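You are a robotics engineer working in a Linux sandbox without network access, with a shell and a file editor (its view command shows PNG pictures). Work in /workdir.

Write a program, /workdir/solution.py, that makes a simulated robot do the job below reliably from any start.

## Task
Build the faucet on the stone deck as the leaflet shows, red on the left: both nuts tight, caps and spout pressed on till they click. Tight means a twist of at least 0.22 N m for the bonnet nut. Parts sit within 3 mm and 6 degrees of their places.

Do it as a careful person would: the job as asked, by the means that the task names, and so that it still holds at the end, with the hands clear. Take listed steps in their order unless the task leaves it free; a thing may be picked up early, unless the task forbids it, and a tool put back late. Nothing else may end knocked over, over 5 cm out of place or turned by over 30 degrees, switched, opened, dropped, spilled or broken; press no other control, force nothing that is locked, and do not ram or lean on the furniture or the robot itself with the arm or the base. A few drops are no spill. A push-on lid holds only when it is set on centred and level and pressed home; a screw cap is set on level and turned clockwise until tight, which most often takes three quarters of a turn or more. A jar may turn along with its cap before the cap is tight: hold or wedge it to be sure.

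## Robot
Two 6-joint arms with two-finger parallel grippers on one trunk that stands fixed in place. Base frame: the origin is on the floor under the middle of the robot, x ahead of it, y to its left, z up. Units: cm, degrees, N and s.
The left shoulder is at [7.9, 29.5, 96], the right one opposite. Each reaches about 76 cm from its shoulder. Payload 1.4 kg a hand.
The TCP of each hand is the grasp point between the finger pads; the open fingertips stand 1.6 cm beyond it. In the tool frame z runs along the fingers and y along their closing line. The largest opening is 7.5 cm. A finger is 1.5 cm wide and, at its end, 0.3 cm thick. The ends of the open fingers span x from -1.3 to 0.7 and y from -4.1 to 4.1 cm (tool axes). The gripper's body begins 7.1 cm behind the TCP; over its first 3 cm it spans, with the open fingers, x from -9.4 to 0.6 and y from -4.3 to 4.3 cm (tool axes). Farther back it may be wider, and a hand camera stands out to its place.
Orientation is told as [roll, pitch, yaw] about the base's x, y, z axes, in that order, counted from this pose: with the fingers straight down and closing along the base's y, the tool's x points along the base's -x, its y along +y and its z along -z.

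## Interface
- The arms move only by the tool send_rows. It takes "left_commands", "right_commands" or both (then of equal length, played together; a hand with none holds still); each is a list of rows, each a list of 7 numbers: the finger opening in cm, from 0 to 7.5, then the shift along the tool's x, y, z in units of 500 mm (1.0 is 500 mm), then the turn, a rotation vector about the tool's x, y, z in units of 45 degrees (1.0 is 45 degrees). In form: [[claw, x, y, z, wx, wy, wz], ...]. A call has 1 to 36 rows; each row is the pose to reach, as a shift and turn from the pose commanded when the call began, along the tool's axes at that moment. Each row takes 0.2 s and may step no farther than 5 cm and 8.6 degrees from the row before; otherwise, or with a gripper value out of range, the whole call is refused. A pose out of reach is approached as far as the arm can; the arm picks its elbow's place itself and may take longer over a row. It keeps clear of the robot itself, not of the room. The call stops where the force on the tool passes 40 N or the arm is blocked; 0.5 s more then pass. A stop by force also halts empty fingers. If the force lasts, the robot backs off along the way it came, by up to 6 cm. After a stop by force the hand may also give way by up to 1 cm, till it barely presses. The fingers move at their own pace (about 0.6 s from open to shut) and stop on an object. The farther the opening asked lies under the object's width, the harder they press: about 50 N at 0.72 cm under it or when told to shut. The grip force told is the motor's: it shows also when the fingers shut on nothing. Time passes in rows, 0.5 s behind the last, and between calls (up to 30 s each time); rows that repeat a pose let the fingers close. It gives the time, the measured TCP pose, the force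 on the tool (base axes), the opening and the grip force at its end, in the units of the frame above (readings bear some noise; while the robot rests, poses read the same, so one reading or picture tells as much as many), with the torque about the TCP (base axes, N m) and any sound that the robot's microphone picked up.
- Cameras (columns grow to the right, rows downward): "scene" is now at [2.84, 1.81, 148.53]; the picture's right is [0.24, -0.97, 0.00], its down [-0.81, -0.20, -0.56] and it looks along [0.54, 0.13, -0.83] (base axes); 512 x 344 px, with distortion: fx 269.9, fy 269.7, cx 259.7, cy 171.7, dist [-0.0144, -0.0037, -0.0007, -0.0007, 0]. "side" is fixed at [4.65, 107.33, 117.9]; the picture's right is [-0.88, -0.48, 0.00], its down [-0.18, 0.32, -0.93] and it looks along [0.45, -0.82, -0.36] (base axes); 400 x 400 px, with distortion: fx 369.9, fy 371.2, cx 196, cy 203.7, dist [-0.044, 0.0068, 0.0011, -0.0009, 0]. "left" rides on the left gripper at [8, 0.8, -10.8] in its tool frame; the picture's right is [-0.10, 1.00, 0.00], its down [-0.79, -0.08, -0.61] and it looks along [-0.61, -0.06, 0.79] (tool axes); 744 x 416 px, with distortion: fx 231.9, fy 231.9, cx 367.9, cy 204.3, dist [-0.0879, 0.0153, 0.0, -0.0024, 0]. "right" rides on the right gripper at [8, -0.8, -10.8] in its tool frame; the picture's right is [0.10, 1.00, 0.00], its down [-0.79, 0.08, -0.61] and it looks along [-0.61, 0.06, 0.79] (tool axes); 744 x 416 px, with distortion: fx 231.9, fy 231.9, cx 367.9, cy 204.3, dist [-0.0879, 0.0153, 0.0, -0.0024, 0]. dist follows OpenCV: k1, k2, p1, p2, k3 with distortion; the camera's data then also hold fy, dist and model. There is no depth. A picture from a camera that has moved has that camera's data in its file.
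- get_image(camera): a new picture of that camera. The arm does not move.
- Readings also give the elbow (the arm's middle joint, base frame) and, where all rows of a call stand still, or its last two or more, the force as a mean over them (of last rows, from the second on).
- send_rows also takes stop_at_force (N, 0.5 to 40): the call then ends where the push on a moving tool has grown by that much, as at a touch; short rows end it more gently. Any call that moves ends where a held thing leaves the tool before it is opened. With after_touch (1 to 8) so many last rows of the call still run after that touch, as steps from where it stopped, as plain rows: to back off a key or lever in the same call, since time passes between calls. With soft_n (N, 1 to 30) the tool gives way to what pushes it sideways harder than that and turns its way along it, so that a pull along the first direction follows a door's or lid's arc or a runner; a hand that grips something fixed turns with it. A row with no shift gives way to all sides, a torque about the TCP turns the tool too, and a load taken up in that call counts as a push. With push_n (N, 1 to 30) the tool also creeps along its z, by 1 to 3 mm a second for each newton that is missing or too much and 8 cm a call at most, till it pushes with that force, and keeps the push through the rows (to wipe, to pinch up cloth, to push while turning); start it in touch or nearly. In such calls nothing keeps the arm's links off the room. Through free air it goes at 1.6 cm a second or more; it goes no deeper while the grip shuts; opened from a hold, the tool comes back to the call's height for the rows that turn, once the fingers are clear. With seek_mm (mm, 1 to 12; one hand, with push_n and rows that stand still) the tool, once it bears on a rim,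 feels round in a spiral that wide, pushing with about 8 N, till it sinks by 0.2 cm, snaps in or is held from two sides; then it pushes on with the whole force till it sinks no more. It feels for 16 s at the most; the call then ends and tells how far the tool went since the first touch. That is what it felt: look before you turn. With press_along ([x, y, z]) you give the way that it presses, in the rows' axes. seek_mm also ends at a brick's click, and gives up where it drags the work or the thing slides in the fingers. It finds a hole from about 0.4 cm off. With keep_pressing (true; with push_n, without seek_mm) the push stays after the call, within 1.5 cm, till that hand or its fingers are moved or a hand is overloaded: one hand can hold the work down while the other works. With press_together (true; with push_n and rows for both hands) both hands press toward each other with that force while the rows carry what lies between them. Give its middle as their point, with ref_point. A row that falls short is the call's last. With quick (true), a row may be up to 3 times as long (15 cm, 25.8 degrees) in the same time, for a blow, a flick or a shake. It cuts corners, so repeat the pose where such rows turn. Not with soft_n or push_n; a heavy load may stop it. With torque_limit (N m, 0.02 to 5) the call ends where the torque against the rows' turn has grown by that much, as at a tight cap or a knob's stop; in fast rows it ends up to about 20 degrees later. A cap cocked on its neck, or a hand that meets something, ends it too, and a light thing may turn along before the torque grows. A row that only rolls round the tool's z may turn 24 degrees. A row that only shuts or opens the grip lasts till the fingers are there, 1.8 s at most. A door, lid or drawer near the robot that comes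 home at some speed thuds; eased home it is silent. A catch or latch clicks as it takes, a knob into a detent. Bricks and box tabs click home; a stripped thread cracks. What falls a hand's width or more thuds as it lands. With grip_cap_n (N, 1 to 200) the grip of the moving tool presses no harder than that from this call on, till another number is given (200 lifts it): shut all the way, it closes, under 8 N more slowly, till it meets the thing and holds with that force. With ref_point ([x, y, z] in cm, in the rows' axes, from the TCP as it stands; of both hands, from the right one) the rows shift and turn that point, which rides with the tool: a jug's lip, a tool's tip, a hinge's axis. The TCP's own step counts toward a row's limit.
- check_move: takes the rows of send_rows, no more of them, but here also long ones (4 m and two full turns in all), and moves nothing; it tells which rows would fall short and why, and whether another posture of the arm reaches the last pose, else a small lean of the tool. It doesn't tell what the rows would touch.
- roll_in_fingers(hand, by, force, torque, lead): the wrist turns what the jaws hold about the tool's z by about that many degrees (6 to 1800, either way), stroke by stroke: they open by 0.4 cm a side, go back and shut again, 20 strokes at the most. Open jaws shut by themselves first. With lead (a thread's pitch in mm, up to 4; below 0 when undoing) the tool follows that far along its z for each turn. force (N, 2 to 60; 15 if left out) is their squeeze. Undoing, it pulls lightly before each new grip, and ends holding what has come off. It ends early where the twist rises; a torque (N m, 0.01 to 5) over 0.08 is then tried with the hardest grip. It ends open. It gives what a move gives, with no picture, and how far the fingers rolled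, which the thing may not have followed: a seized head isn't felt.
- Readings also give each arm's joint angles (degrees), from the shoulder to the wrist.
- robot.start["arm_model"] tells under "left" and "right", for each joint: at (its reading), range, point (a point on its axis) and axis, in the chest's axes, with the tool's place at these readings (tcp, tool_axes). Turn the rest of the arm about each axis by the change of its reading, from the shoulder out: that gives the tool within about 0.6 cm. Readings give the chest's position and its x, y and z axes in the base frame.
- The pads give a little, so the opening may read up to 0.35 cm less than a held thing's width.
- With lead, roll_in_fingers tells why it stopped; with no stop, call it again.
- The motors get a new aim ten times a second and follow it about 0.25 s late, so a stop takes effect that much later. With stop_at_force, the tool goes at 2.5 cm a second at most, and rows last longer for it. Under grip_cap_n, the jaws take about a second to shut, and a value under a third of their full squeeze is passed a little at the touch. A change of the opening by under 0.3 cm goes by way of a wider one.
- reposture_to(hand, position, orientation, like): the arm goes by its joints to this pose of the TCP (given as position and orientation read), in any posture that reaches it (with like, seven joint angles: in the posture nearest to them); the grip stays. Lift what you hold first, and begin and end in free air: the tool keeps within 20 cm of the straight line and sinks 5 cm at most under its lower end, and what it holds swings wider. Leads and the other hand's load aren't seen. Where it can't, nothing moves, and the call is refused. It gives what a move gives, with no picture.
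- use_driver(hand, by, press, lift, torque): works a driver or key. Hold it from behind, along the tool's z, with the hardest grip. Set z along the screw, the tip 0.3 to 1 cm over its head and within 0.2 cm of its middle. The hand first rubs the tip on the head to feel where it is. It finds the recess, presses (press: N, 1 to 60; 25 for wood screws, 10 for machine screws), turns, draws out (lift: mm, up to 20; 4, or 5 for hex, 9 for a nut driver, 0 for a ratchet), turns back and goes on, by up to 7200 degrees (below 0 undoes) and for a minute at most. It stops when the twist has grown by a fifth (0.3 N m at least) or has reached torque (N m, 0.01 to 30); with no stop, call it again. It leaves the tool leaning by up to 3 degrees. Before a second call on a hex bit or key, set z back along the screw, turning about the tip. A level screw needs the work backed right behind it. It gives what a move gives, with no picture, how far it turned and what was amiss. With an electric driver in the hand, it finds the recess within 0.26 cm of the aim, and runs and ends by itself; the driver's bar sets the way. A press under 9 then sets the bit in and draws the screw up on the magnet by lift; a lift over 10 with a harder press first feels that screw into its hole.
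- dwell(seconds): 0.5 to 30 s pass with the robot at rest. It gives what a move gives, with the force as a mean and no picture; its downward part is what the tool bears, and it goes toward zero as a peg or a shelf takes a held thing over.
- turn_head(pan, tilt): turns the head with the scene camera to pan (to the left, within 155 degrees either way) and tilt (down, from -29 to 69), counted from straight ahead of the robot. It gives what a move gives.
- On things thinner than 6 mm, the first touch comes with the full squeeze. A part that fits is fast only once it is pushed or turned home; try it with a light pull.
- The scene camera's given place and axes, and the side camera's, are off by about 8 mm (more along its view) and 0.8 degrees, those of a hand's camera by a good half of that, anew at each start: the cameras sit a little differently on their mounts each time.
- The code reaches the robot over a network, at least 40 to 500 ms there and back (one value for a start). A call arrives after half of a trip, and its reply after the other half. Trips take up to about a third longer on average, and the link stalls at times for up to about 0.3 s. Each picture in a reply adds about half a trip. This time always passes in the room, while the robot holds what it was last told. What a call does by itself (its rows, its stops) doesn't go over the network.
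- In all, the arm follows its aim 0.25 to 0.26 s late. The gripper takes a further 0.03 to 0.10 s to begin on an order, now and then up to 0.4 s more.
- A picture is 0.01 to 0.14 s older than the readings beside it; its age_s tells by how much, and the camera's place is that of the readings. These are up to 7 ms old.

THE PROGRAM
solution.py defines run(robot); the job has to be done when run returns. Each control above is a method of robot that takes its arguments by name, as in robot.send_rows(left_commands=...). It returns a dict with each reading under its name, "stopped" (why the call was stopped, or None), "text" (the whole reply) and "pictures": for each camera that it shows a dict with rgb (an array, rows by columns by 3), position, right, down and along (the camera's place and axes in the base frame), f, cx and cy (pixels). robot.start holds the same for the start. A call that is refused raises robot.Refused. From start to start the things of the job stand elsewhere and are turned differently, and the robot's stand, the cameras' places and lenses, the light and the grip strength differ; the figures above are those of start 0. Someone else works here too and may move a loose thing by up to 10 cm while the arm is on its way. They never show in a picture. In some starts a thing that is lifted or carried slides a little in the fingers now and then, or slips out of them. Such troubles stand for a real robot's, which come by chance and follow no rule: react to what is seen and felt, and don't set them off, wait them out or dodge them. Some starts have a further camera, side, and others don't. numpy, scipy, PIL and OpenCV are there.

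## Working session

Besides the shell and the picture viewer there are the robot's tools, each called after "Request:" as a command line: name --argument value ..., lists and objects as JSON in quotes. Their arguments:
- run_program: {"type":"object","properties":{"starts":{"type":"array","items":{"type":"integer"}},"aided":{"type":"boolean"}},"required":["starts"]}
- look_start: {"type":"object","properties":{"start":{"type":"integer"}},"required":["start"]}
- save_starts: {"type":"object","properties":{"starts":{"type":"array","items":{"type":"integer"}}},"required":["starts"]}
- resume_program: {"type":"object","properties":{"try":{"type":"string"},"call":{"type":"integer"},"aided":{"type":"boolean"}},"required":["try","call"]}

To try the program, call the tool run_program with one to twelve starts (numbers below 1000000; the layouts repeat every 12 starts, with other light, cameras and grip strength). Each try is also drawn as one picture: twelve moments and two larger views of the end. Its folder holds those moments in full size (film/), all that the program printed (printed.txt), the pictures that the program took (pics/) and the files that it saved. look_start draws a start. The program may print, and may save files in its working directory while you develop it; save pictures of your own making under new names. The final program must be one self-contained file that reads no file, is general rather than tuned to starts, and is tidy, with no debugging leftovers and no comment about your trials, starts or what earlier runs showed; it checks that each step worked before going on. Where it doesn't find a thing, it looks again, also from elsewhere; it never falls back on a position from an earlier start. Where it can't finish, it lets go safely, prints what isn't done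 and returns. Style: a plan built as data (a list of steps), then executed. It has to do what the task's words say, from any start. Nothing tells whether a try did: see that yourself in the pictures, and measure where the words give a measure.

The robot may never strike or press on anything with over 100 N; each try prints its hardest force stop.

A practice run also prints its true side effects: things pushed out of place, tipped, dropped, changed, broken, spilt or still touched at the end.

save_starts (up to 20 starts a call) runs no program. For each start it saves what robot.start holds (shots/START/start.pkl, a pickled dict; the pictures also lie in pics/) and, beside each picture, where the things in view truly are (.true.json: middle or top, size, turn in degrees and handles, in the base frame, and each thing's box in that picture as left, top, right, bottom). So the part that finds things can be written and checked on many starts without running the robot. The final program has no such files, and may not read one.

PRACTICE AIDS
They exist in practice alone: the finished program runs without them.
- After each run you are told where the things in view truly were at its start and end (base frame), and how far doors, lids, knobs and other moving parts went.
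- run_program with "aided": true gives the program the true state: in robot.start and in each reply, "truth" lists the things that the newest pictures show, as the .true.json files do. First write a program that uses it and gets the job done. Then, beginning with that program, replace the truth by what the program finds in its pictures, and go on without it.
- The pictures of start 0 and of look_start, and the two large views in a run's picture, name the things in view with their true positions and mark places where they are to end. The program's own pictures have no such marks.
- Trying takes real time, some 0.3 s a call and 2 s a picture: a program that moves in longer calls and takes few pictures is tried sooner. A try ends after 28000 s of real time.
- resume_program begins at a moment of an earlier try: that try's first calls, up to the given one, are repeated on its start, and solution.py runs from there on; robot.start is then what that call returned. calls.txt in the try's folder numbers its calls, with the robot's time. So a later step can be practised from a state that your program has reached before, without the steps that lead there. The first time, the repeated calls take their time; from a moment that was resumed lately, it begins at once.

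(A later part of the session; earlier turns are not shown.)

```bash
cd /workdir; wc -l src/*.py dev/*.py; cat src/10_geometry.py src/20_shapes.py src/30_things.py
```

```text
   118 src/10_geometry.py
   157 src/20_shapes.py
   129 src/30_things.py
   207 src/40_vision.py
   129 src/50_kinematics.py
    77 src/60_belief.py
   121 src/70_arm.py
   250 src/80_scene.py
   187 src/85_planning.py
   197 src/90_worker.py
   199 src/92_fitter.py
    50 src/99_plan.py
    14 dev/a1.py
    10 dev/a2.py
     9 dev/a3.py
    18 dev/a4.py
    15 dev/a5.py
    37 dev/a6.py
     8 dev/a7.py
    20 dev/a8.py
    16 dev/a9.py
    35 dev/b1.py
    14 dev/b10.py
     9 dev/b11.py
    12 dev/b2.py
     9 dev/b3.py
    17 dev/b4.py
    12 dev/b5.py
    57 dev/b6.py
    12 dev/b7.py
    13 dev/b8.py
    16 dev/b9.py
    84 dev/base.py
     9 dev/c1.py
     6 dev/c2.py
    19 dev/c3.py
    19 dev/c4.py
    15 dev/c5.py
    16 dev/c6.py
    12 dev/c7.py
     5 dev/c8.py
    46 dev/cal.py
     9 dev/d1.py
    14 dev/d2.py
    16 dev/d3.py
    28 dev/data.py
    48 dev/e1.py
    17 dev/e2.py
    31 dev/e3.py
     8 dev/e4.py
    21 dev/e5.py
     5 dev/e6.py
    15 dev/e7.py
     9 dev/e8.py
    15 dev/e9.py
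    12 dev/f1.py
    66 dev/fit.py
     6 dev/g1.py
     7 dev/g2.py
    13 dev/g3.py
     8 dev/g4.py
     6 dev/g5.py
    29 dev/lib.py
    14 dev/lk.py
    39 dev/m1.py
    43 dev/p1.py
    18 dev/p2.py
     5 dev/p3.py
    19 dev/p4.py
    22 dev/p5.py
     9 dev/p6.py
    12 dev/p7.py
     5 dev/p8.py
   168 dev/spy.py
   132 dev/vis.py
    41 dev/x1.py
    26 dev/x2.py
    33 dev/x3.py
    22 dev/x4.py
    80 dev/x5.py
    31 dev/x6.py
    80 dev/x7.py
    28 dev/x8.py
   210 dev/xrig.py
  3825 total
import contextlib
import itertools
import math
import re
from dataclasses import dataclass, replace
from functools import cached_property, lru_cache

import cv2
import numpy as np
from scipy.spatial import ConvexHull
from scipy.spatial.transform import Rotation

cv2.setNumThreads(1)

# ----------------------------------------------------------------------------------------------
# Geometry. Lengths are in cm, angles in degrees, poses are 4 x 4 matrices.
# ----------------------------------------------------------------------------------------------

X, Y, Z = np.eye(3)


def dot(a, b):
    return np.einsum("...i,...i", a, b)


def cross(a, b):
    return a[..., [1, 2, 0]] * b[..., [2, 0, 1]] - a[..., [2, 0, 1]] * b[..., [1, 2, 0]]


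def norm(v):
    return np.sqrt(dot(v, v))


def unit(v):
    v = np.asarray(v, float)
    return v / np.maximum(norm(v), 1e-9)[..., None]


def wrap(angle, period=360.0):
    return (angle + period / 2) % period - period / 2


def angle_between(a, b):
    return math.degrees(math.atan2(norm(cross(a, b)), a @ b))


def heading(v):
    return math.degrees(math.atan2(v[1], v[0]))


def turn(vector):
    return cv2.Rodrigues(np.radians(np.array(vector, float)))[0]


def turn_of(R):
    return Rotation.from_matrix(R).as_rotvec(degrees=True)


def turn_onto(a, b):
    """The smallest rotation that takes direction a to direction b."""
    return turn(unit(cross(a, b)) * angle_between(a, b))


def frame(p=(0, 0, 0), R=np.eye(3)):
    T = np.eye(4)
    T[:3, :3], T[:3, 3] = R, p
    return T


def upright(p, yaw=0.0):
    return frame(p, turn(Z * yaw))


def inverse(T):
    return frame(-T[:3, :3].T @ T[:3, 3], T[:3, :3].T)


def apply(T, points):
    return np.asarray(points, float) @ T[:3, :3].T + T[:3, 3]


def shifted(T, shift):
    return frame(T[:3, 3] + shift, T[:3, :3])


def swung(T, R, pivot):
    return frame(pivot + R @ (T[:3, 3] - pivot), R @ T[:3, :3])


def nudged(T, step, pivot):
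    """T turned by step[3:] about the pivot and shifted by step[:3]."""
    return shifted(swung(T, turn(step[3:]), pivot), step[:3])


def step_between(A, B, pivot):
    """The step that nudges A into B."""
    D = B @ inverse(A)
    return np.r_[apply(D, pivot) - pivot, turn_of(D[:3, :3])]


def line(A, B, gap=2.5):
    """Poses along the straight way from A to B, without A."""
    step = step_between(A, B, A[:3, 3])
    count = math.ceil(max(norm(step[:3]) / gap, norm(step[3:]) / 8) + 1e-6)
    return [nudged(A, step * k / count, A[:3, 3]) for k in range(1, count + 1)]


def step_jacobian(arms):
    """How points at these offsets from the pivot move with a step: n x 3 x 6."""
    spin = np.radians(cross(np.eye(3), arms[:, None])).transpose(0, 2, 1)
    return np.concatenate([np.broadcast_to(np.eye(3), spin.shape), spin], axis=2)


def spread(shift, tilt, R=np.eye(3)):
    """Covariance of a step from its standard deviations along the axes R."""
    cov = np.zeros((6, 6))
    cov[:3, :3], cov[3:, 3:] = R * np.square(shift) @ R.T, R * np.square(tilt) @ R.T
    return cov


# ----------------------------------------------------------------------------------------------
# Shapes: cones and convex blocks, for finding things in pictures and for keeping clear of them.
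# ----------------------------------------------------------------------------------------------

BARE, DARK, RED, BLUE, BRASS, WHITE, SKY, STEEL = range(-1, 7)


def dealt(counts):
    """For items that are to get so many points each: each point's item, and its share of the way along it."""
    counts = counts.astype(int)
    item = np.repeat(np.arange(len(counts)), counts)
    return item, ((np.arange(len(item)) - (np.cumsum(counts) - counts)[item] + 0.5) / counts[item])[:, None]


class Shape:
    """cones: rows of foot, axis, length, radius at the foot, slope, paint, whether the foot's and the head's
    rims show as edges, bore. blocks: the planes of each. lines: the ends of the blocks' edges that show.
    marks: rows of a point and the paint there."""

    def __init__(self, cones=(), blocks=(), lines=(), marks=()):
        self.cones, self.blocks = np.reshape(cones, (-1, 13)), list(blocks)
        self.lines, self.marks = np.reshape(lines, (-1, 2, 3)), np.reshape(marks, (-1, 4))
        self.foot, self.axis = self.cones[:, :3], self.cones[:, 3:6]
        self.length, self.radius, self.slope, self.paint, self.foot_rim, self.head_rim, self.bore = self.cones[:, 6:].T

    def __add__(self, other):
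        return joined([self, other])

    def moved(self, T):
        cones = np.hstack([apply(T, self.foot), self.axis @ T[:3, :3].T, self.cones[:, 6:]])
        back = inverse(T) if self.blocks else None
        marks = np.hstack([apply(T, self.marks[:, :3]), self.marks[:, 3:]])
        return Shape(cones, [planes @ back for planes in self.blocks], apply(T, self.lines), marks)

    @cached_property
    def planes(self):
        return np.vstack(self.blocks), np.cumsum([0] + [len(planes) for planes in self.blocks[:-1]])

    def facing(self, eye):
        """For each cone the direction across its axis toward the eye, and the one across both."""
        side = unit(cross(self.axis, eye - self.foot + (1e-5, 2e-5, 3e-5)))
        return cross(side, self.axis), side

    def edges(self, eye, angle):
        """Points on the rims, outlines and lines, about that angle (radians) apart, and the edges' directions."""
        front, side = self.facing(eye)
        gap = angle * norm(eye - self.foot)
        head, head_radius = self.foot + self.length[:, None] * self.axis, self.radius + self.slope * self.length
        radii = np.array([self.radius * self.foot_rim, head_radius * self.head_rim, self.bore])
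        rim, share = dealt(((radii > 0) * 2 * np.maximum(3, np.round(np.pi * radii / gap))).ravel())
        cone, cos, sin = rim % max(len(gap), 1), np.cos(2 * np.pi * share), np.sin(2 * np.pi * share)
        points = [np.vstack([self.foot, head, head])[rim] + radii.ravel()[rim, None] * (cos * front[cone] + sin * side[cone])]
        directions = [cos * side[cone] - sin * front[cone]]

        c = (self.radius + self.slope * dot(eye - self.foot, self.axis)) / np.maximum(dot(eye - self.foot, front), 1e-6)
        cone, share = dealt((abs(c) < 0.98) * np.round(self.length / gap))
        for sign in (-1, 1):
            radial = c[cone, None] * front[cone] + sign * np.sqrt(1 - c[cone, None] ** 2) * side[cone]
            directions.append(self.axis[cone] + self.slope[cone, None] * radial)
            points.append(self.foot[cone] + self.radius[cone, None] * radial + share * self.length[cone, None] * directions[-1])

        along = self.lines[:, 1] - self.lines[:, 0]
        line, share = dealt(np.maximum(1, np.round(norm(along) / norm(eye - self.lines.mean(1)) / angle / 3)))
        return np.vstack(points + [self.lines[line, 0] + share * along[line]]), unit(np.vstack(directions + [along[line]]))

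    def patches(self, eye):
        """Points on the painted surfaces that face the eye and in the bores that it looks into, and their paints."""
        front, side = self.facing(eye)
        share = np.repeat([0.3, 0.7, 1.0, 1.0], [3, 3, 6, 6])
        phi = np.concatenate([[-0.6, 0.0, 0.6] * 2, np.arange(12) * np.pi / 3])[:, None]
        height = np.outer(self.length, share)
        radius = self.radius[:, None] + self.slope[:, None] * height
        radius[:, 6:12], radius[:, 12:] = (radius[:, 6:12] + self.bore[:, None]) / 2, 0.4 * self.bore[:, None]
        points = (self.foot[:, None] + height[..., None] * self.axis[:, None]
                  + radius[..., None] * (np.cos(phi) * front[:, None] + np.sin(phi) * side[:, None]))
        looked_into = (self.bore > 0) & (dot(unit(eye - points[:, -1]), self.axis) > 0.2)
        paints = np.repeat(np.array([self.paint, np.where(looked_into, DARK, BARE)]).T, [12, 6], axis=1)
        return np.vstack([points[paints != BARE], self.marks[:, :3]]), np.append(paints[paints != BARE], self.marks[:, 3])

    @cached_property
    def skin(self):
        """Points all over the cones."""
        front, side = self.facing(np.array([97.0, 61.0, 13.0]))
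        phi, height = np.arange(8)[:, None, None, None] * np.pi / 4, np.outer(np.linspace(0, 1, 4), self.length)[..., None]
        radius = self.radius[:, None] + self.slope[:, None] * height
        return (self.foot + height * self.axis + radius * (np.cos(phi) * front + np.sin(phi) * side)).reshape(-1, 3)

    def distance(self, points):
        """Roughly how far each point lies outside the shape."""
        h = points @ self.axis.T - dot(self.foot, self.axis)
        r2 = dot(points, points)[..., None] - 2 * points @ self.foot.T + dot(self.foot, self.foot) - h * h
        across = np.sqrt(np.maximum(r2, 0)) - self.radius - self.slope * np.clip(h, 0, self.length)
        along = np.maximum(-h, h - self.length)
        gap = np.where((across > 0) & (along > 0), np.hypot(across, along), np.maximum(across, along)).min(-1, initial=99.0)
        if self.blocks:
            planes, starts = self.planes
            gap = np.minimum(gap, np.maximum.reduceat(points @ planes[:, :3].T + planes[:, 3], starts, axis=-1).min(-1))
        return gap

    def hides(self, points, eye, skin=0.015):
        """Which of the points the shape hides from the eye."""
        ray, hidden = eye - points, np.zeros(len(points), bool)
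        if len(self.cones):
            h, dh = points @ self.axis.T - dot(self.foot, self.axis), ray @ self.axis.T + 1e-9
            enters, leaves = (skin - h) / dh, (self.length - skin - h) / dh
            t0, t1 = np.maximum(np.minimum(enters, leaves), 0), np.minimum(np.maximum(enters, leaves), 1)
            r, dr = self.radius - skin + self.slope * h, self.slope * dh
            a = dot(ray, ray)[:, None] - dh * dh - dr * dr
            b = dot(points, ray)[:, None] - ray @ self.foot.T - h * dh - r * dr
            c = dot(points, points)[:, None] - 2 * points @ self.foot.T + dot(self.foot, self.foot) - h * h - r * r
            t = np.array([t0, t1, np.minimum(np.maximum(-b / np.maximum(a, 1e-9), t0), t1)])
            hidden = ((((a * t + 2 * b) * t + c).min(0) < 0) & (t0 < t1)).any(1)
        if self.blocks and len(points):
            planes, starts = self.planes
            rate = ray @ planes[:, :3].T + 1e-9
            t = -(points @ planes[:, :3].T + planes[:, 3] + skin) / rate
            enters = np.maximum.reduceat(np.where(rate < 0, np.maximum(t, 0), 0), starts, axis=1)
            hidden |= (enters < np.minimum.reduceat(np.where(rate > 0, np.minimum(t, 1), 1), starts, axis=1)).any(1)
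        return hidden


def joined(shapes):
    return Shape(np.vstack([shape.cones for shape in shapes]), [planes for shape in shapes for planes in shape.blocks],
                 np.vstack([shape.lines for shape in shapes]), np.vstack([shape.marks for shape in shapes]))


def cone(a, b, ra, rb, paint=BARE, rims="", bore=0.0):
    """A cut cone from a to b. rims names the circles that show as edges: f for the foot's, h for the head's."""
    along = np.subtract(b, a)
    return Shape([*a, *unit(along), norm(along), ra, (rb - ra) / norm(along), paint, "f" in rims, "h" in rims, bore])


def lathe(*rows):
    """A turned part from rows of (from z, to z, radius there, radius here, paint, rims, bore)."""
    return joined([cone(Z * z0, Z * z1, *rest) for z0, z1, *rest in rows])


def tube(path, radius):
    return joined([cone(a, b, radius, radius) for a, b in zip(path, path[1:])])


def block(corners, lines=()):
    """The convex hull of the corners. lines are the pairs of them that show as edges."""
    corners = np.array(corners, float)
    return Shape(blocks=[np.unique(ConvexHull(corners).equations.round(5), axis=0)], lines=[corners[list(pair)] for pair in lines])


def box(lo, hi, shown=False):
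    lines = [(i, i | bit) for i in range(8) for bit in (1, 2, 4) if shown and not i & bit]
    return block(list(itertools.product(*zip(lo, hi))), lines)


def painted(half, height, paint):
    """Marks all over a level rectangle."""
    return Shape(marks=[(*half * share, height, paint) for share in itertools.product((-0.8, -0.3, 0.3, 0.8), repeat=2)])


# ----------------------------------------------------------------------------------------------
# The things of the job. Each stands on its own origin with its axis along z.
# The deck's x runs to its back, its y to its left as seen from the front.
# ----------------------------------------------------------------------------------------------

BENCH_Z = 74.0
SLAB_HALF, SLAB_TOP = np.array([6.45, 15.95]), 6.6
POSTS = {"hot": (-1.0, 10.2), "cold": (-1.0, -10.2), "shank": (-1.0, 0.0), "guide": (3.8, 0.0)}
TRAY_HALF, TRAY_FLOOR, TRAY_RIM = np.array([16.0, 11.85]), 0.4, 1.0


def on_post(post, height):
    return frame((*POSTS[post], SLAB_TOP + height))


def deck():
    valve = lathe((0, 2.1, 1.4, 1.4, BRASS, "fh", 1.0))
    return (box((*-SLAB_HALF, SLAB_TOP - 1.9), (*SLAB_HALF, SLAB_TOP - 0.05), shown=True) + painted(SLAB_HALF, SLAB_TOP, WHITE)
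            + box((-6, 11.5, 0), (6, 15.5, 4.6)) + box((-6, -15.5, 0), (6, -11.5, 4.6))
            + valve.moved(on_post("hot", 0)) + valve.moved(on_post("cold", 0))
            + lathe((0, 5.55, 0.8, 0.8, BRASS, "f"), (5.55, 5.8, 0.8, 0.55, BARE, "h")).moved(on_post("shank", 0))
            + lathe((0, 3.1, 0.83, 0.83, BARE, "fh")).moved(on_post("guide", 0)))


def tray():
    """Only its rim: the floor counts as a part of the bench."""
    rims = []
    for yaw, (ahead, aside) in zip((0, 90, 180, 270), [TRAY_HALF, TRAY_HALF[::-1]] * 2):
        corners = list(itertools.product((ahead - 0.35, ahead), (0.5 - aside, aside - 0.5), (0, TRAY_RIM)))
        rims.append(block(apply(upright((0, 0, 0), yaw), corners), [(4, 6), (5, 7)]))
    return joined(rims) + painted(TRAY_HALF, TRAY_FLOOR, SKY)


def cartridge(colour):
    return lathe((0, 0.45, 0.98, 0.98, BARE, "f"), (0.45, 2.14, 0.98, 0.98, BARE, "f"), (2.14, 2.38, 1.31, 1.31, BARE, "fh"),
                 (2.38, 4.8, 0.8, 0.8, colour, "fh"), (4.8, 7.72, 0.43, 0.43, BRASS, "h"))


def index_cap(colour):
    return lathe((0, 0.85, 1.095, 1.095, BARE, "f"), (0.85, 1.2, 1.095, 1.095, BARE, "f"), (1.2, 1.46, 1.095, 0.89, colour, "h"))


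def cross_handle():
    arm = lathe((1.0, 2.9, 0.49, 0.49, BARE, ""), (2.9, 3.23, 0.68, 0.68, BARE, "f"), (3.23, 3.36, 0.68, 0.57, BARE, "h"))
    arm = arm.moved(frame(Z * 1.35, turn(Y * 90))) + Shape(marks=[(x, 0, 2.18 if x < 1 else 1.85, WHITE) for x in (0.8, 1.8, 2.5)])
    return lathe((0, 2.17, 1.16, 1.16, STEEL, "fh", 0.44)) + joined([arm.moved(upright(0, yaw)) for yaw in (0, 90, 180, 270)])


SPOUT_ARC = 4.17
AT_OUTLET = frame((-2 * SPOUT_ARC, 0, 0))


def spout():
    arc = [(SPOUT_ARC * (math.cos(a) - 1), 0, 8.77 + SPOUT_ARC * math.sin(a)) for a in np.linspace(0, np.pi, 11)]
    return (lathe((0, 3.9, 1.41, 1.41, BARE, "fh")) + tube([(0, 0, 3.9)] + arc, 1.06)
            + lathe((7.3, 8.9, 1.12, 1.12, BARE, "fh")).moved(AT_OUTLET))


@dataclass(frozen=True)
class Grip:
    """The fingers close level on a part, leaning from its axis."""
    tip: float  # how high over its foot their tips go
    width: float
    cost: float = 0.0  # how much less sure this is than the part's best grip
    spins: tuple = ()  # the only ways that the hand may be turned about the part's axis
    short: float = 0.0  # how far short of that axis the pads close
    lean: float = 0.0

    @property
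    def opening(self):
        return min(self.width + 1.8, FULLY_OPEN)

    @cached_property
    def pose(self):
        R = leaning(0, self.lean)
        return frame((-self.short, 0, self.tip + (R @ (PAD - FINGERTIP))[2]) - R @ PAD, R)


@dataclass(frozen=True, eq=False)
class Kind:
    name: str
    shape: Shape
    height: float
    radius: float
    plain: float  # how well its shape matches a clear picture of it
    grips: tuple = ()
    period: float = 0.0  # the turn that leaves it looking the same, or 0 if it is round
    stand: Shape = Shape()  # what it rests on or in till it is first taken
    raised: float = 0.0  # how high that stand holds it
    stands: bool = True  # whether it can be put down on the bench
    squeeze: float = 200.0  # the hardest grip that it takes, in N

    @property
    def large(self):
        return self.radius > 5


CARTRIDGE_GRIPS = Grip(2.8, 1.6), Grip(5.4, 0.86, 1.5)
CAP_GRIPS = Grip(0.35, 2.19), Grip(0.72, 2.19, 3.0)
SPOUT_GRIPS = (Grip(4.2, 2.12), Grip(8.8, 2.12, 0.5, (0,), 0.15), Grip(8.8, 2.12, 0.5, (180,), -0.15),
               Grip(10.6, 2.12, 2.0, (0,), 1.1), Grip(10.6, 2.12, 2.0, (180,), -1.1))

DECK = Kind("deck", deck(), 12.4, 6.5, 0.75, period=360)
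TRAY = Kind("tray", tray(), TRAY_RIM, 11.0, 0.7, period=180)
RING = Kind("empty holder", lathe((0, 1.0, 1.6, 1.6, DARK, "fh", 1.09)), 1.0, 1.6, 0.8)
RED_CARTRIDGE = Kind("red cartridge", cartridge(RED), 7.72, 1.3, 0.58, CARTRIDGE_GRIPS)
BLUE_CARTRIDGE = Kind("blue cartridge", cartridge(BLUE), 7.72, 1.3, 0.58, CARTRIDGE_GRIPS)
NUT = Kind("bonnet nut", lathe((0, 1.78, 1.845, 1.845, BRASS, "fh", 0.89)), 1.78, 1.85, 0.8,
           (Grip(0.45, 3.65), Grip(0.85, 3.65, 2.0)))
TALL_BASE = Kind("tall base", lathe((0, 1.15, 2.72, 2.37, BARE, "f"), (1.15, 3.28, 2.37, 2.37, BARE, "h"),
                                    (3.28, 4.68, 2.37, 1.36, STEEL, "h", 0.89)), 4.68, 2.72, 0.8,
                 (Grip(1.35, 4.74), Grip(2.3, 4.74, 1.5)))
HANDLE = Kind("cross handle", cross_handle(), 2.17, 2.4, 0.5, (Grip(0.45, 6.72, 0.0, (0, 90, 180, 270)),), period=90)
RED_CAP = Kind("red index cap", index_cap(RED), 1.46, 1.1, 0.75, CAP_GRIPS)
BLUE_CAP = Kind("blue index cap", index_cap(BLUE), 1.46, 1.1, 0.75, CAP_GRIPS)
GASKET = Kind("gasket", lathe((0, 0.5, 2.75, 2.75, DARK, "fh", 0.835)), 0.5, 2.75, 0.8, (Grip(-0.45, 5.45),),
              stand=lathe((-0.9, 0, 2.0, 2.0, BARE, "")), raised=0.9, squeeze=12.0)
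LOW_BASE = Kind("low base", lathe((0, 1.2, 2.69, 2.69, BARE, "fh"), (1.2, 2.1, 2.69, 1.79, STEEL, "h", 0.83)),
                2.1, 2.69, 0.8, (Grip(0.3, 5.3), Grip(0.72, 5.3, 3.0)))
ROD = Kind("lift rod", lathe((0, 9.4, 0.3, 0.3, BARE, "h")), 9.4, 1.16, 0.8, (Grip(4.5, 0.6), Grip(6.5, 0.6, 0.3)),
           stand=lathe((0, 2.5, 1.16, 1.16, DARK, "fh")), stands=False)
ROD_CAP = Kind("white rod cap", lathe((0, 1.04, 0.78, 0.78, BARE, "f"), (1.04, 1.98, 0.87, 0.87, WHITE, "f"),
                                      (1.98, 2.2, 0.87, 0.55, WHITE, "h")), 2.2, 0.87, 0.68, (Grip(0.75, 1.7),))
SPOUT = Kind("spout", spout(), 14.0, 1.41, 0.8, SPOUT_GRIPS, period=360,
             stand=lathe((0, 7.3, 1.0, 1.0, DARK, "f")).moved(AT_OUTLET), stands=False)
PARTS = (RED_CARTRIDGE, BLUE_CARTRIDGE, NUT, NUT, TALL_BASE, TALL_BASE, HANDLE, HANDLE, RED_CAP, BLUE_CAP,
         GASKET, LOW_BASE, ROD, ROD_CAP, SPOUT)
```

```bash
cd /workdir; cat src/70_arm.py src/50_kinematics.py
```

```text
# ----------------------------------------------------------------------------------------------
# An arm. Poses handed to it are true poses: it takes out what is known of its own errors.
# ----------------------------------------------------------------------------------------------

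SLACK = 0.1  # what a move adds to a joint's error
FULLY_OPEN = 7.5
EASING = np.array([0.1, 0.3, 0.55, 0.8])  # the first and last rows' shares of the full speed: the links are springy


class Mishap(Exception):
    """Something went wrong that another try may mend."""


class Arm:
    UNKNOWNS = ("offset", "flex", "slack", "mount")

    def __init__(self, robot, belief, side):
        self.robot, self.belief, self.side = robot, belief, side
        self.q, self.sounds = np.zeros(6), []
        self.take(robot.start)
        self.aim, self.aim_lost, self.claw = self.read, False, min(self.gap, FULLY_OPEN)
        belief.fade((side, "offset"), 0.0, 1.3)
        belief.fade((side, "flex"), 0.0, 0.8)
        belief.assign((side, "mount"), belief.fixed(CAMERA_MOUNT[side]), spread(0.42, 0.33))

    def take(self, reply):
        side = self.side
        axes = Rotation.from_euler("xyz", reply[side + "_orientation"], degrees=True).as_matrix() @ FINGERS_DOWN
        self.moved_to(frame(reply[side + "_position"], axes))
        self.gap, self.angles = reply[side + "_finger_gap"], reply[side + "_joint angles"]
        self.force, self.torque = np.array(reply[side + "_ft_force"]), np.array(reply[side + "_ft_torque"])
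        self.sounds += re.findall(r"\b(snap|pop)\b", reply.get("text", ""))

    def moved_to(self, read):
        before, self.read, self.q = self.q, read, solve(self.side, read)[0]
        self.belief.fade((self.side, "slack"), math.exp(-norm(self.q - before) / 15), SLACK)

    def errors(self, q):
        """How the joints' errors at this posture follow from the unknowns."""
        offset, flex, slack = (self.belief.pick((self.side, name)) for name in self.UNKNOWNS[:3])
        return offset + gravity_load(*forward(self.side, q)[1:])[:, None] * flex + slack

    def hand(self, q=None):
        q = self.q if q is None else q
        errors = self.errors(q)
        pose, points, axes = forward(self.side, q + errors @ self.belief.mean)
        return Estimate(pose, np.c_[np.radians(cross(points, axes)), axes].T @ errors)

    def joints_for(self, pose):
        q, spare = solve(self.side, pose)
        if spare < min(LEAST_SPARE, solve(self.side, self.hand().pose)[1] - 0.05):
            raise Mishap(f"the {self.side} arm would be stretched too far")
        return q - self.errors(q) @ self.belief.mean

    def play(self, aims, **options):
        """Send poses, as the motors count them, as rows. Tells why they were cut short, if they were."""
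        for first in range(0, len(aims), 36):
            batch = aims[first:first + 36]
            steps = [inverse(self.aim) @ aim for aim in batch]
            rows = [[float(v) for v in (self.claw, *step[:3, 3] / 50, *turn_of(step[:3, :3]) / 45)] for step in steps]
            reply = self.robot.send_rows(**{self.side + "_commands": rows}, **options)
            self.take(reply)
            self.aim = batch[-1]
            if "push_n" in options:
                self.aim, self.aim_lost = frame(self.read[:3, 3], self.aim[:3, :3]), True
            short = step_between(self.aim, self.read, self.aim[:3, 3])
            if reply["stopped"] or norm(short[:3]) > 2.0 or norm(short[3:]) > 8:
                self.aim, self.aim_lost = self.read, True
                return reply["stopped"] or f"the {self.side} hand fell short"
        return None

    def find_aim(self):
        """Rows count from the commanded pose. Where a stop or a push has left that unknown, set it anew."""
        if self.aim_lost:
            self.aim, self.aim_lost = self.read, False
            angles = Rotation.from_matrix(self.read[:3, :3] @ FINGERS_DOWN).as_euler("xyz", degrees=True)
            with contextlib.suppress(self.robot.Refused):
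                self.take(self.robot.reposture_to(hand=self.side, position=self.read[:3, 3].tolist(),
                                                  orientation=angles.tolist(), like=self.angles))

    def follow(self, postures, pace=4.5, **options):
        """Pass through joint postures, easing off and in, at up to pace cm a row."""
        postures = np.array([solve(self.side, self.aim)[0], *postures])
        aims = [forward(self.side, q)[0] for q in postures]
        steps = np.array([step_between(a, b, a[:3, 3]) for a, b in zip(aims, aims[1:])])
        bends = abs(np.diff(postures[:, :3], axis=0)).max(1)
        marks = np.r_[0, np.cumsum(np.max([norm(steps[:, :3]) / pace, norm(steps[:, 3:]) / 8, bends / pace / 1.3], axis=0) + 1e-6)]
        for count in itertools.count(1):
            speeds = np.append(EASING, 1)[np.minimum(np.minimum(np.arange(count), np.arange(count)[::-1]), len(EASING))]
            if speeds.sum() >= marks[-1]:
                break
        passed = np.cumsum(speeds) / speeds.sum() * marks[-1]
        rows = np.transpose([np.interp(passed, marks, angles) for angles in postures.T])
        return self.play([forward(self.side, q)[0] for q in rows], **options)

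    def glide(self, goal, pace=2.5, **options):
        """Move in a straight line."""
        return self.follow([self.joints_for(pose) for pose in line(self.hand().pose, goal)], pace, **options)

    def nudge(self, shift, spin=(0, 0, 0), pivot=None, rows=1, rest=0, **options):
        """Move on from the present aim, so that the joints' trailing is kept as it is."""
        hand = self.hand().pose
        moved = [nudged(hand, np.r_[shift, spin] * min(k / rows, 1), hand[:3, 3] if pivot is None else pivot)
                 for k in range(1, rows + rest + 1)]
        q_aim = solve(self.side, self.aim)[0] - self.joints_for(hand)
        return self.play([forward(self.side, q_aim + self.joints_for(pose))[0] for pose in moved], **options)

    def grip(self, claw, rows=1, **options):
        self.claw = claw
        return self.play([self.aim] * rows, **options)

    def press(self, force, rows, way=-Z, **options):
        return self.play([self.aim] * rows, push_n=force, press_along=(way @ self.hand().pose[:3, :3]).tolist(), **options)

    def look(self):
        """A picture from the hand. Its camera's place is the newest reading of the hand's."""
        view = View(self.robot.get_image(camera=self.side)["pictures"][self.side])
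        self.moved_to(view.pose @ inverse(CAMERA_MOUNT[self.side]))
        return view


# ----------------------------------------------------------------------------------------------
# The arms' build: six joints from the shoulder to the wrist.
# ----------------------------------------------------------------------------------------------

SIDES = ("left", "right")
MIRROR = {"left": -1.0, "right": 1.0}
SHOULDER = {"left": np.array([6.0, 30.0, 96.0]), "right": np.array([6.0, -30.0, 96.0])}
SHOULDER_ARM, UPPER_ARM, FOREARM, WRIST, ELBOW_KINK = 2.0, 26.4, 25.225, 7.4, 13.755
WRIST_IN_TOOL = np.array([-4.4, 0.0, -16.63])
JOINT_RANGE = np.array([[-148, 173], [-88, 118], [ELBOW_KINK, 155], [-88, 88], [2, 178], [-118, 118]])
LEAST_SPARE = 0.55  # with less reach left over, the elbow may snap through
FINGERS_DOWN = np.diag([-1.0, 1.0, -1.0])
FINGERTIP, PAD = np.array([0.7, 0.0, 1.6]), np.array([0.0, 0.0, 0.7])
CAMERA_MOUNT = {side: upright((0, 0, 0), -5.6 * MIRROR[side]) @ frame((8.06, 0, -10.78), turn(Y * -37.73) @ turn(Z * 90))
                for side in SIDES}


def leaning(yaw, lean):
    """The tool's axes with the fingers closing level and leaning from straight down toward yaw."""
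    return turn(Z * yaw) @ turn(Y * -lean) @ FINGERS_DOWN


def forward(side, q):
    """The tool's pose, and a point and the axis of each joint."""
    mirror = MIRROR[side]
    swing, lift, elbow, pitch, splay, roll = np.radians(q)
    out = np.array([math.cos(mirror * swing), math.sin(mirror * swing), 0.0])
    across = np.array([-out[1], out[0], 0.0])
    slopes = lift + np.array([0, elbow - math.radians(ELBOW_KINK), elbow + pitch, elbow + pitch + math.pi / 2])
    upper, fore, wrist, under = np.outer(np.sin(slopes), out) + np.outer(np.cos(slopes), Z)
    points = np.cumsum([SHOULDER[side], SHOULDER_ARM * out, UPPER_ARM * upper, FOREARM * fore, WRIST * wrist, 0 * Z], axis=0)
    z = wrist * math.sin(splay) + across * mirror * math.cos(splay)
    x = under * math.cos(roll) + cross(z, under) * mirror * math.sin(roll)
    R = np.c_[x, cross(z, x), z]
    return frame(points[-1] - R @ WRIST_IN_TOOL, R), points, np.array([mirror * Z, across, across, across, mirror * under, mirror * z])


def solve(side, poses):
    """The joint angles for a pose, or for each of many, and the reach that is left over there."""
    mirror, x, z = MIRROR[side], poses[..., :3, 0], poses[..., :3, 2]
    centre = poses[..., :3, :3] @ WRIST_IN_TOOL + poses[..., :3, 3] - SHOULDER[side]
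    out = unit(centre * (1, 1, 0))
    slope = np.arctan2(dot(z, out), z[..., 2]) % (2 * np.pi)
    ahead, up = dot(centre, out) - SHOULDER_ARM - WRIST * np.sin(slope), centre[..., 2] - WRIST * np.cos(slope)
    span = np.hypot(ahead, up)
    bend = np.arccos(np.clip((span ** 2 - UPPER_ARM ** 2 - FOREARM ** 2) / (2 * UPPER_ARM * FOREARM), -1, 1))
    lift = np.arctan2(ahead, up) - np.arctan2(FOREARM * np.sin(bend), UPPER_ARM + FOREARM * np.cos(bend))
    elbow = bend + math.radians(ELBOW_KINK)
    under = out * np.cos(slope)[..., None] - Z * np.sin(slope)[..., None]
    q = (mirror * np.arctan2(out[..., 1], out[..., 0]), lift, elbow, slope - lift - elbow,
         np.arccos(np.clip(mirror * cross(out, z)[..., 2], -1, 1)), mirror * np.arctan2(dot(cross(under, x), z), dot(under, x)))
    return np.degrees(np.stack(q, axis=-1)), UPPER_ARM + FOREARM - span


def in_range(q, margin):
    return ((q > JOINT_RANGE[:, 0] + margin) & (q < JOINT_RANGE[:, 1] - margin)).all(-1)


def strain(side, poses):
    """How ill a pose suits the arm: endless if it is beyond its reach or its joints' ranges."""
    q, spare = solve(side, poses)
    fits = (spare > 0.8) & in_range(q, 7) & (abs(q[..., 4] - 90) < 65)
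    return np.where(fits, 6 / np.maximum(spare, 0.1) + ((q[..., 4] - 90) / 50) ** 2 + (q[..., 5] / 100) ** 2, np.inf)


def outward(side, point):
    return unit((point - SHOULDER[side]) * (1, 1, 0))


def within_reach(side, pose, spare=2.0):
    """The pose, drawn in toward the shoulder as far as it must be."""
    while solve(side, pose)[1] < spare and norm((pose[:3, 3] - SHOULDER[side])[:2]) > 15:
        pose = shifted(pose, -0.3 * outward(side, pose[:3, 3]))
    return pose


def polar(side, bearing, radius, height, lean):
    return frame(SHOULDER[side] * (1, 1, 0) + turn(Z * bearing) @ (radius, 0, height), leaning(bearing, lean))


def hand_yaw(pose):
    return heading(cross(pose[:3, 1], Z))


def gravity_load(points, axes):
    """Roughly the torque of the arm's own weight on each joint, as a share of the most it bears."""
    masses = np.array([(points[1] + points[2]) / 2, (points[2] + points[3]) / 2, points[3], points[4]])
    weights = np.array([1.0, 1.0, 0.5, 1.0]) * (np.arange(6)[:, None] <= np.array([1, 2, 3, 5]))
    torques = np.einsum("jm,jmi,ji->j", weights, cross(masses - points[:, None], -Z), axes)
    return torques / np.array([1, 120, 60, 10, 10, 10])


# A finger's sections in the tool frame: z, its back in x, its inner and outer face in y.
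FINGER_SECTIONS = [(1.35, -0.48, 0.0, 0.24), (0.05, -1.62, 0.0, 0.47), (-1.05, -2.34, 0.0, 0.66),
                   (-4.65, -5.95, 0.31, 2.14), (-7.1, -8.8, 0.31, 2.6)]
PALM = box((-9.4, -4.3, -10.1), (0.6, 4.3, -7.1))


@lru_cache(64)
def fingers(gap):
    corners = np.array([[(0.66, outer, z), (back, inner, z), (0.66, inner, z), (back, (inner + outer) / 2, z)]
                        for z, back, inner, outer in FINGER_SECTIONS]).reshape(-1, 3)
    end = np.r_[corners[:12], [(x, y, 1.6) for x in (-0.2, 0.35) for y in (0, 0.2)]]
    parts = (end, [(0, 2), (0, 4), (1, 5), (4, 8), (5, 9)]), (corners[8:16], [(0, 4), (1, 5)]), (corners[12:], [])
    return joined([block((points + (0, gap / 2, 0)) * (1, side, 1), lines) for side in (1, -1) for points, lines in parts])


def chain(a, b):
    """Balls (x, y, z, radius) from a to b, close enough to stand for a rod."""
    a, b = np.array(a, float), np.array(b, float)
    return np.linspace(a, b, math.ceil(norm(b[:3] - a[:3]) / max(0.45, (a[3] + b[3]) / 2)) + 1)


@lru_cache(64)
def hand_balls(side, *gaps):
    """Balls that fill the hand, its camera and the wrist, with the fingers at each of these openings."""
    rods = []
    for z, back, inner, outer in FINGER_SECTIONS:
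        r = (outer - inner) / 2
        rods.append([(0.66 - r, inner + r, z, r), (back / 2, inner + 0.8 * r, z, 0.8 * r), (back + r / 2, inner + r / 2, z, r / 2)])
    finger = np.vstack([chain(*ends) for near, far in zip(rods, rods[1:]) for ends in zip(near, far)]
                       + [chain((-0.15, 0.1, 1.5, 0.1), (0.3, 0.1, 1.5, 0.1))])
    balls = [(finger + (0, gap / 2, 0, 0)) * (1, sign, 1, 1) for gap in gaps for sign in (1, -1)]
    balls += [chain((x, -2.8, -8.6, 1.9), (x, 2.8, -8.6, 1.9)) for x in np.linspace(-7.9, -0.9, 4)]
    cube = apply(CAMERA_MOUNT[side], list(itertools.product((-1.0, 0, 1.0), (-1.0, 1.0), (-2.3, -0.3))))
    return np.vstack(balls + [np.c_[cube, np.full(len(cube), 0.45)], chain((0, 0, -11.6, 1.0), (8.8, 0, -11.6, 1.0)),
                              chain((-4.4, 0, -11, 3.5), (-4.4, 0, -29, 4.0))])
```

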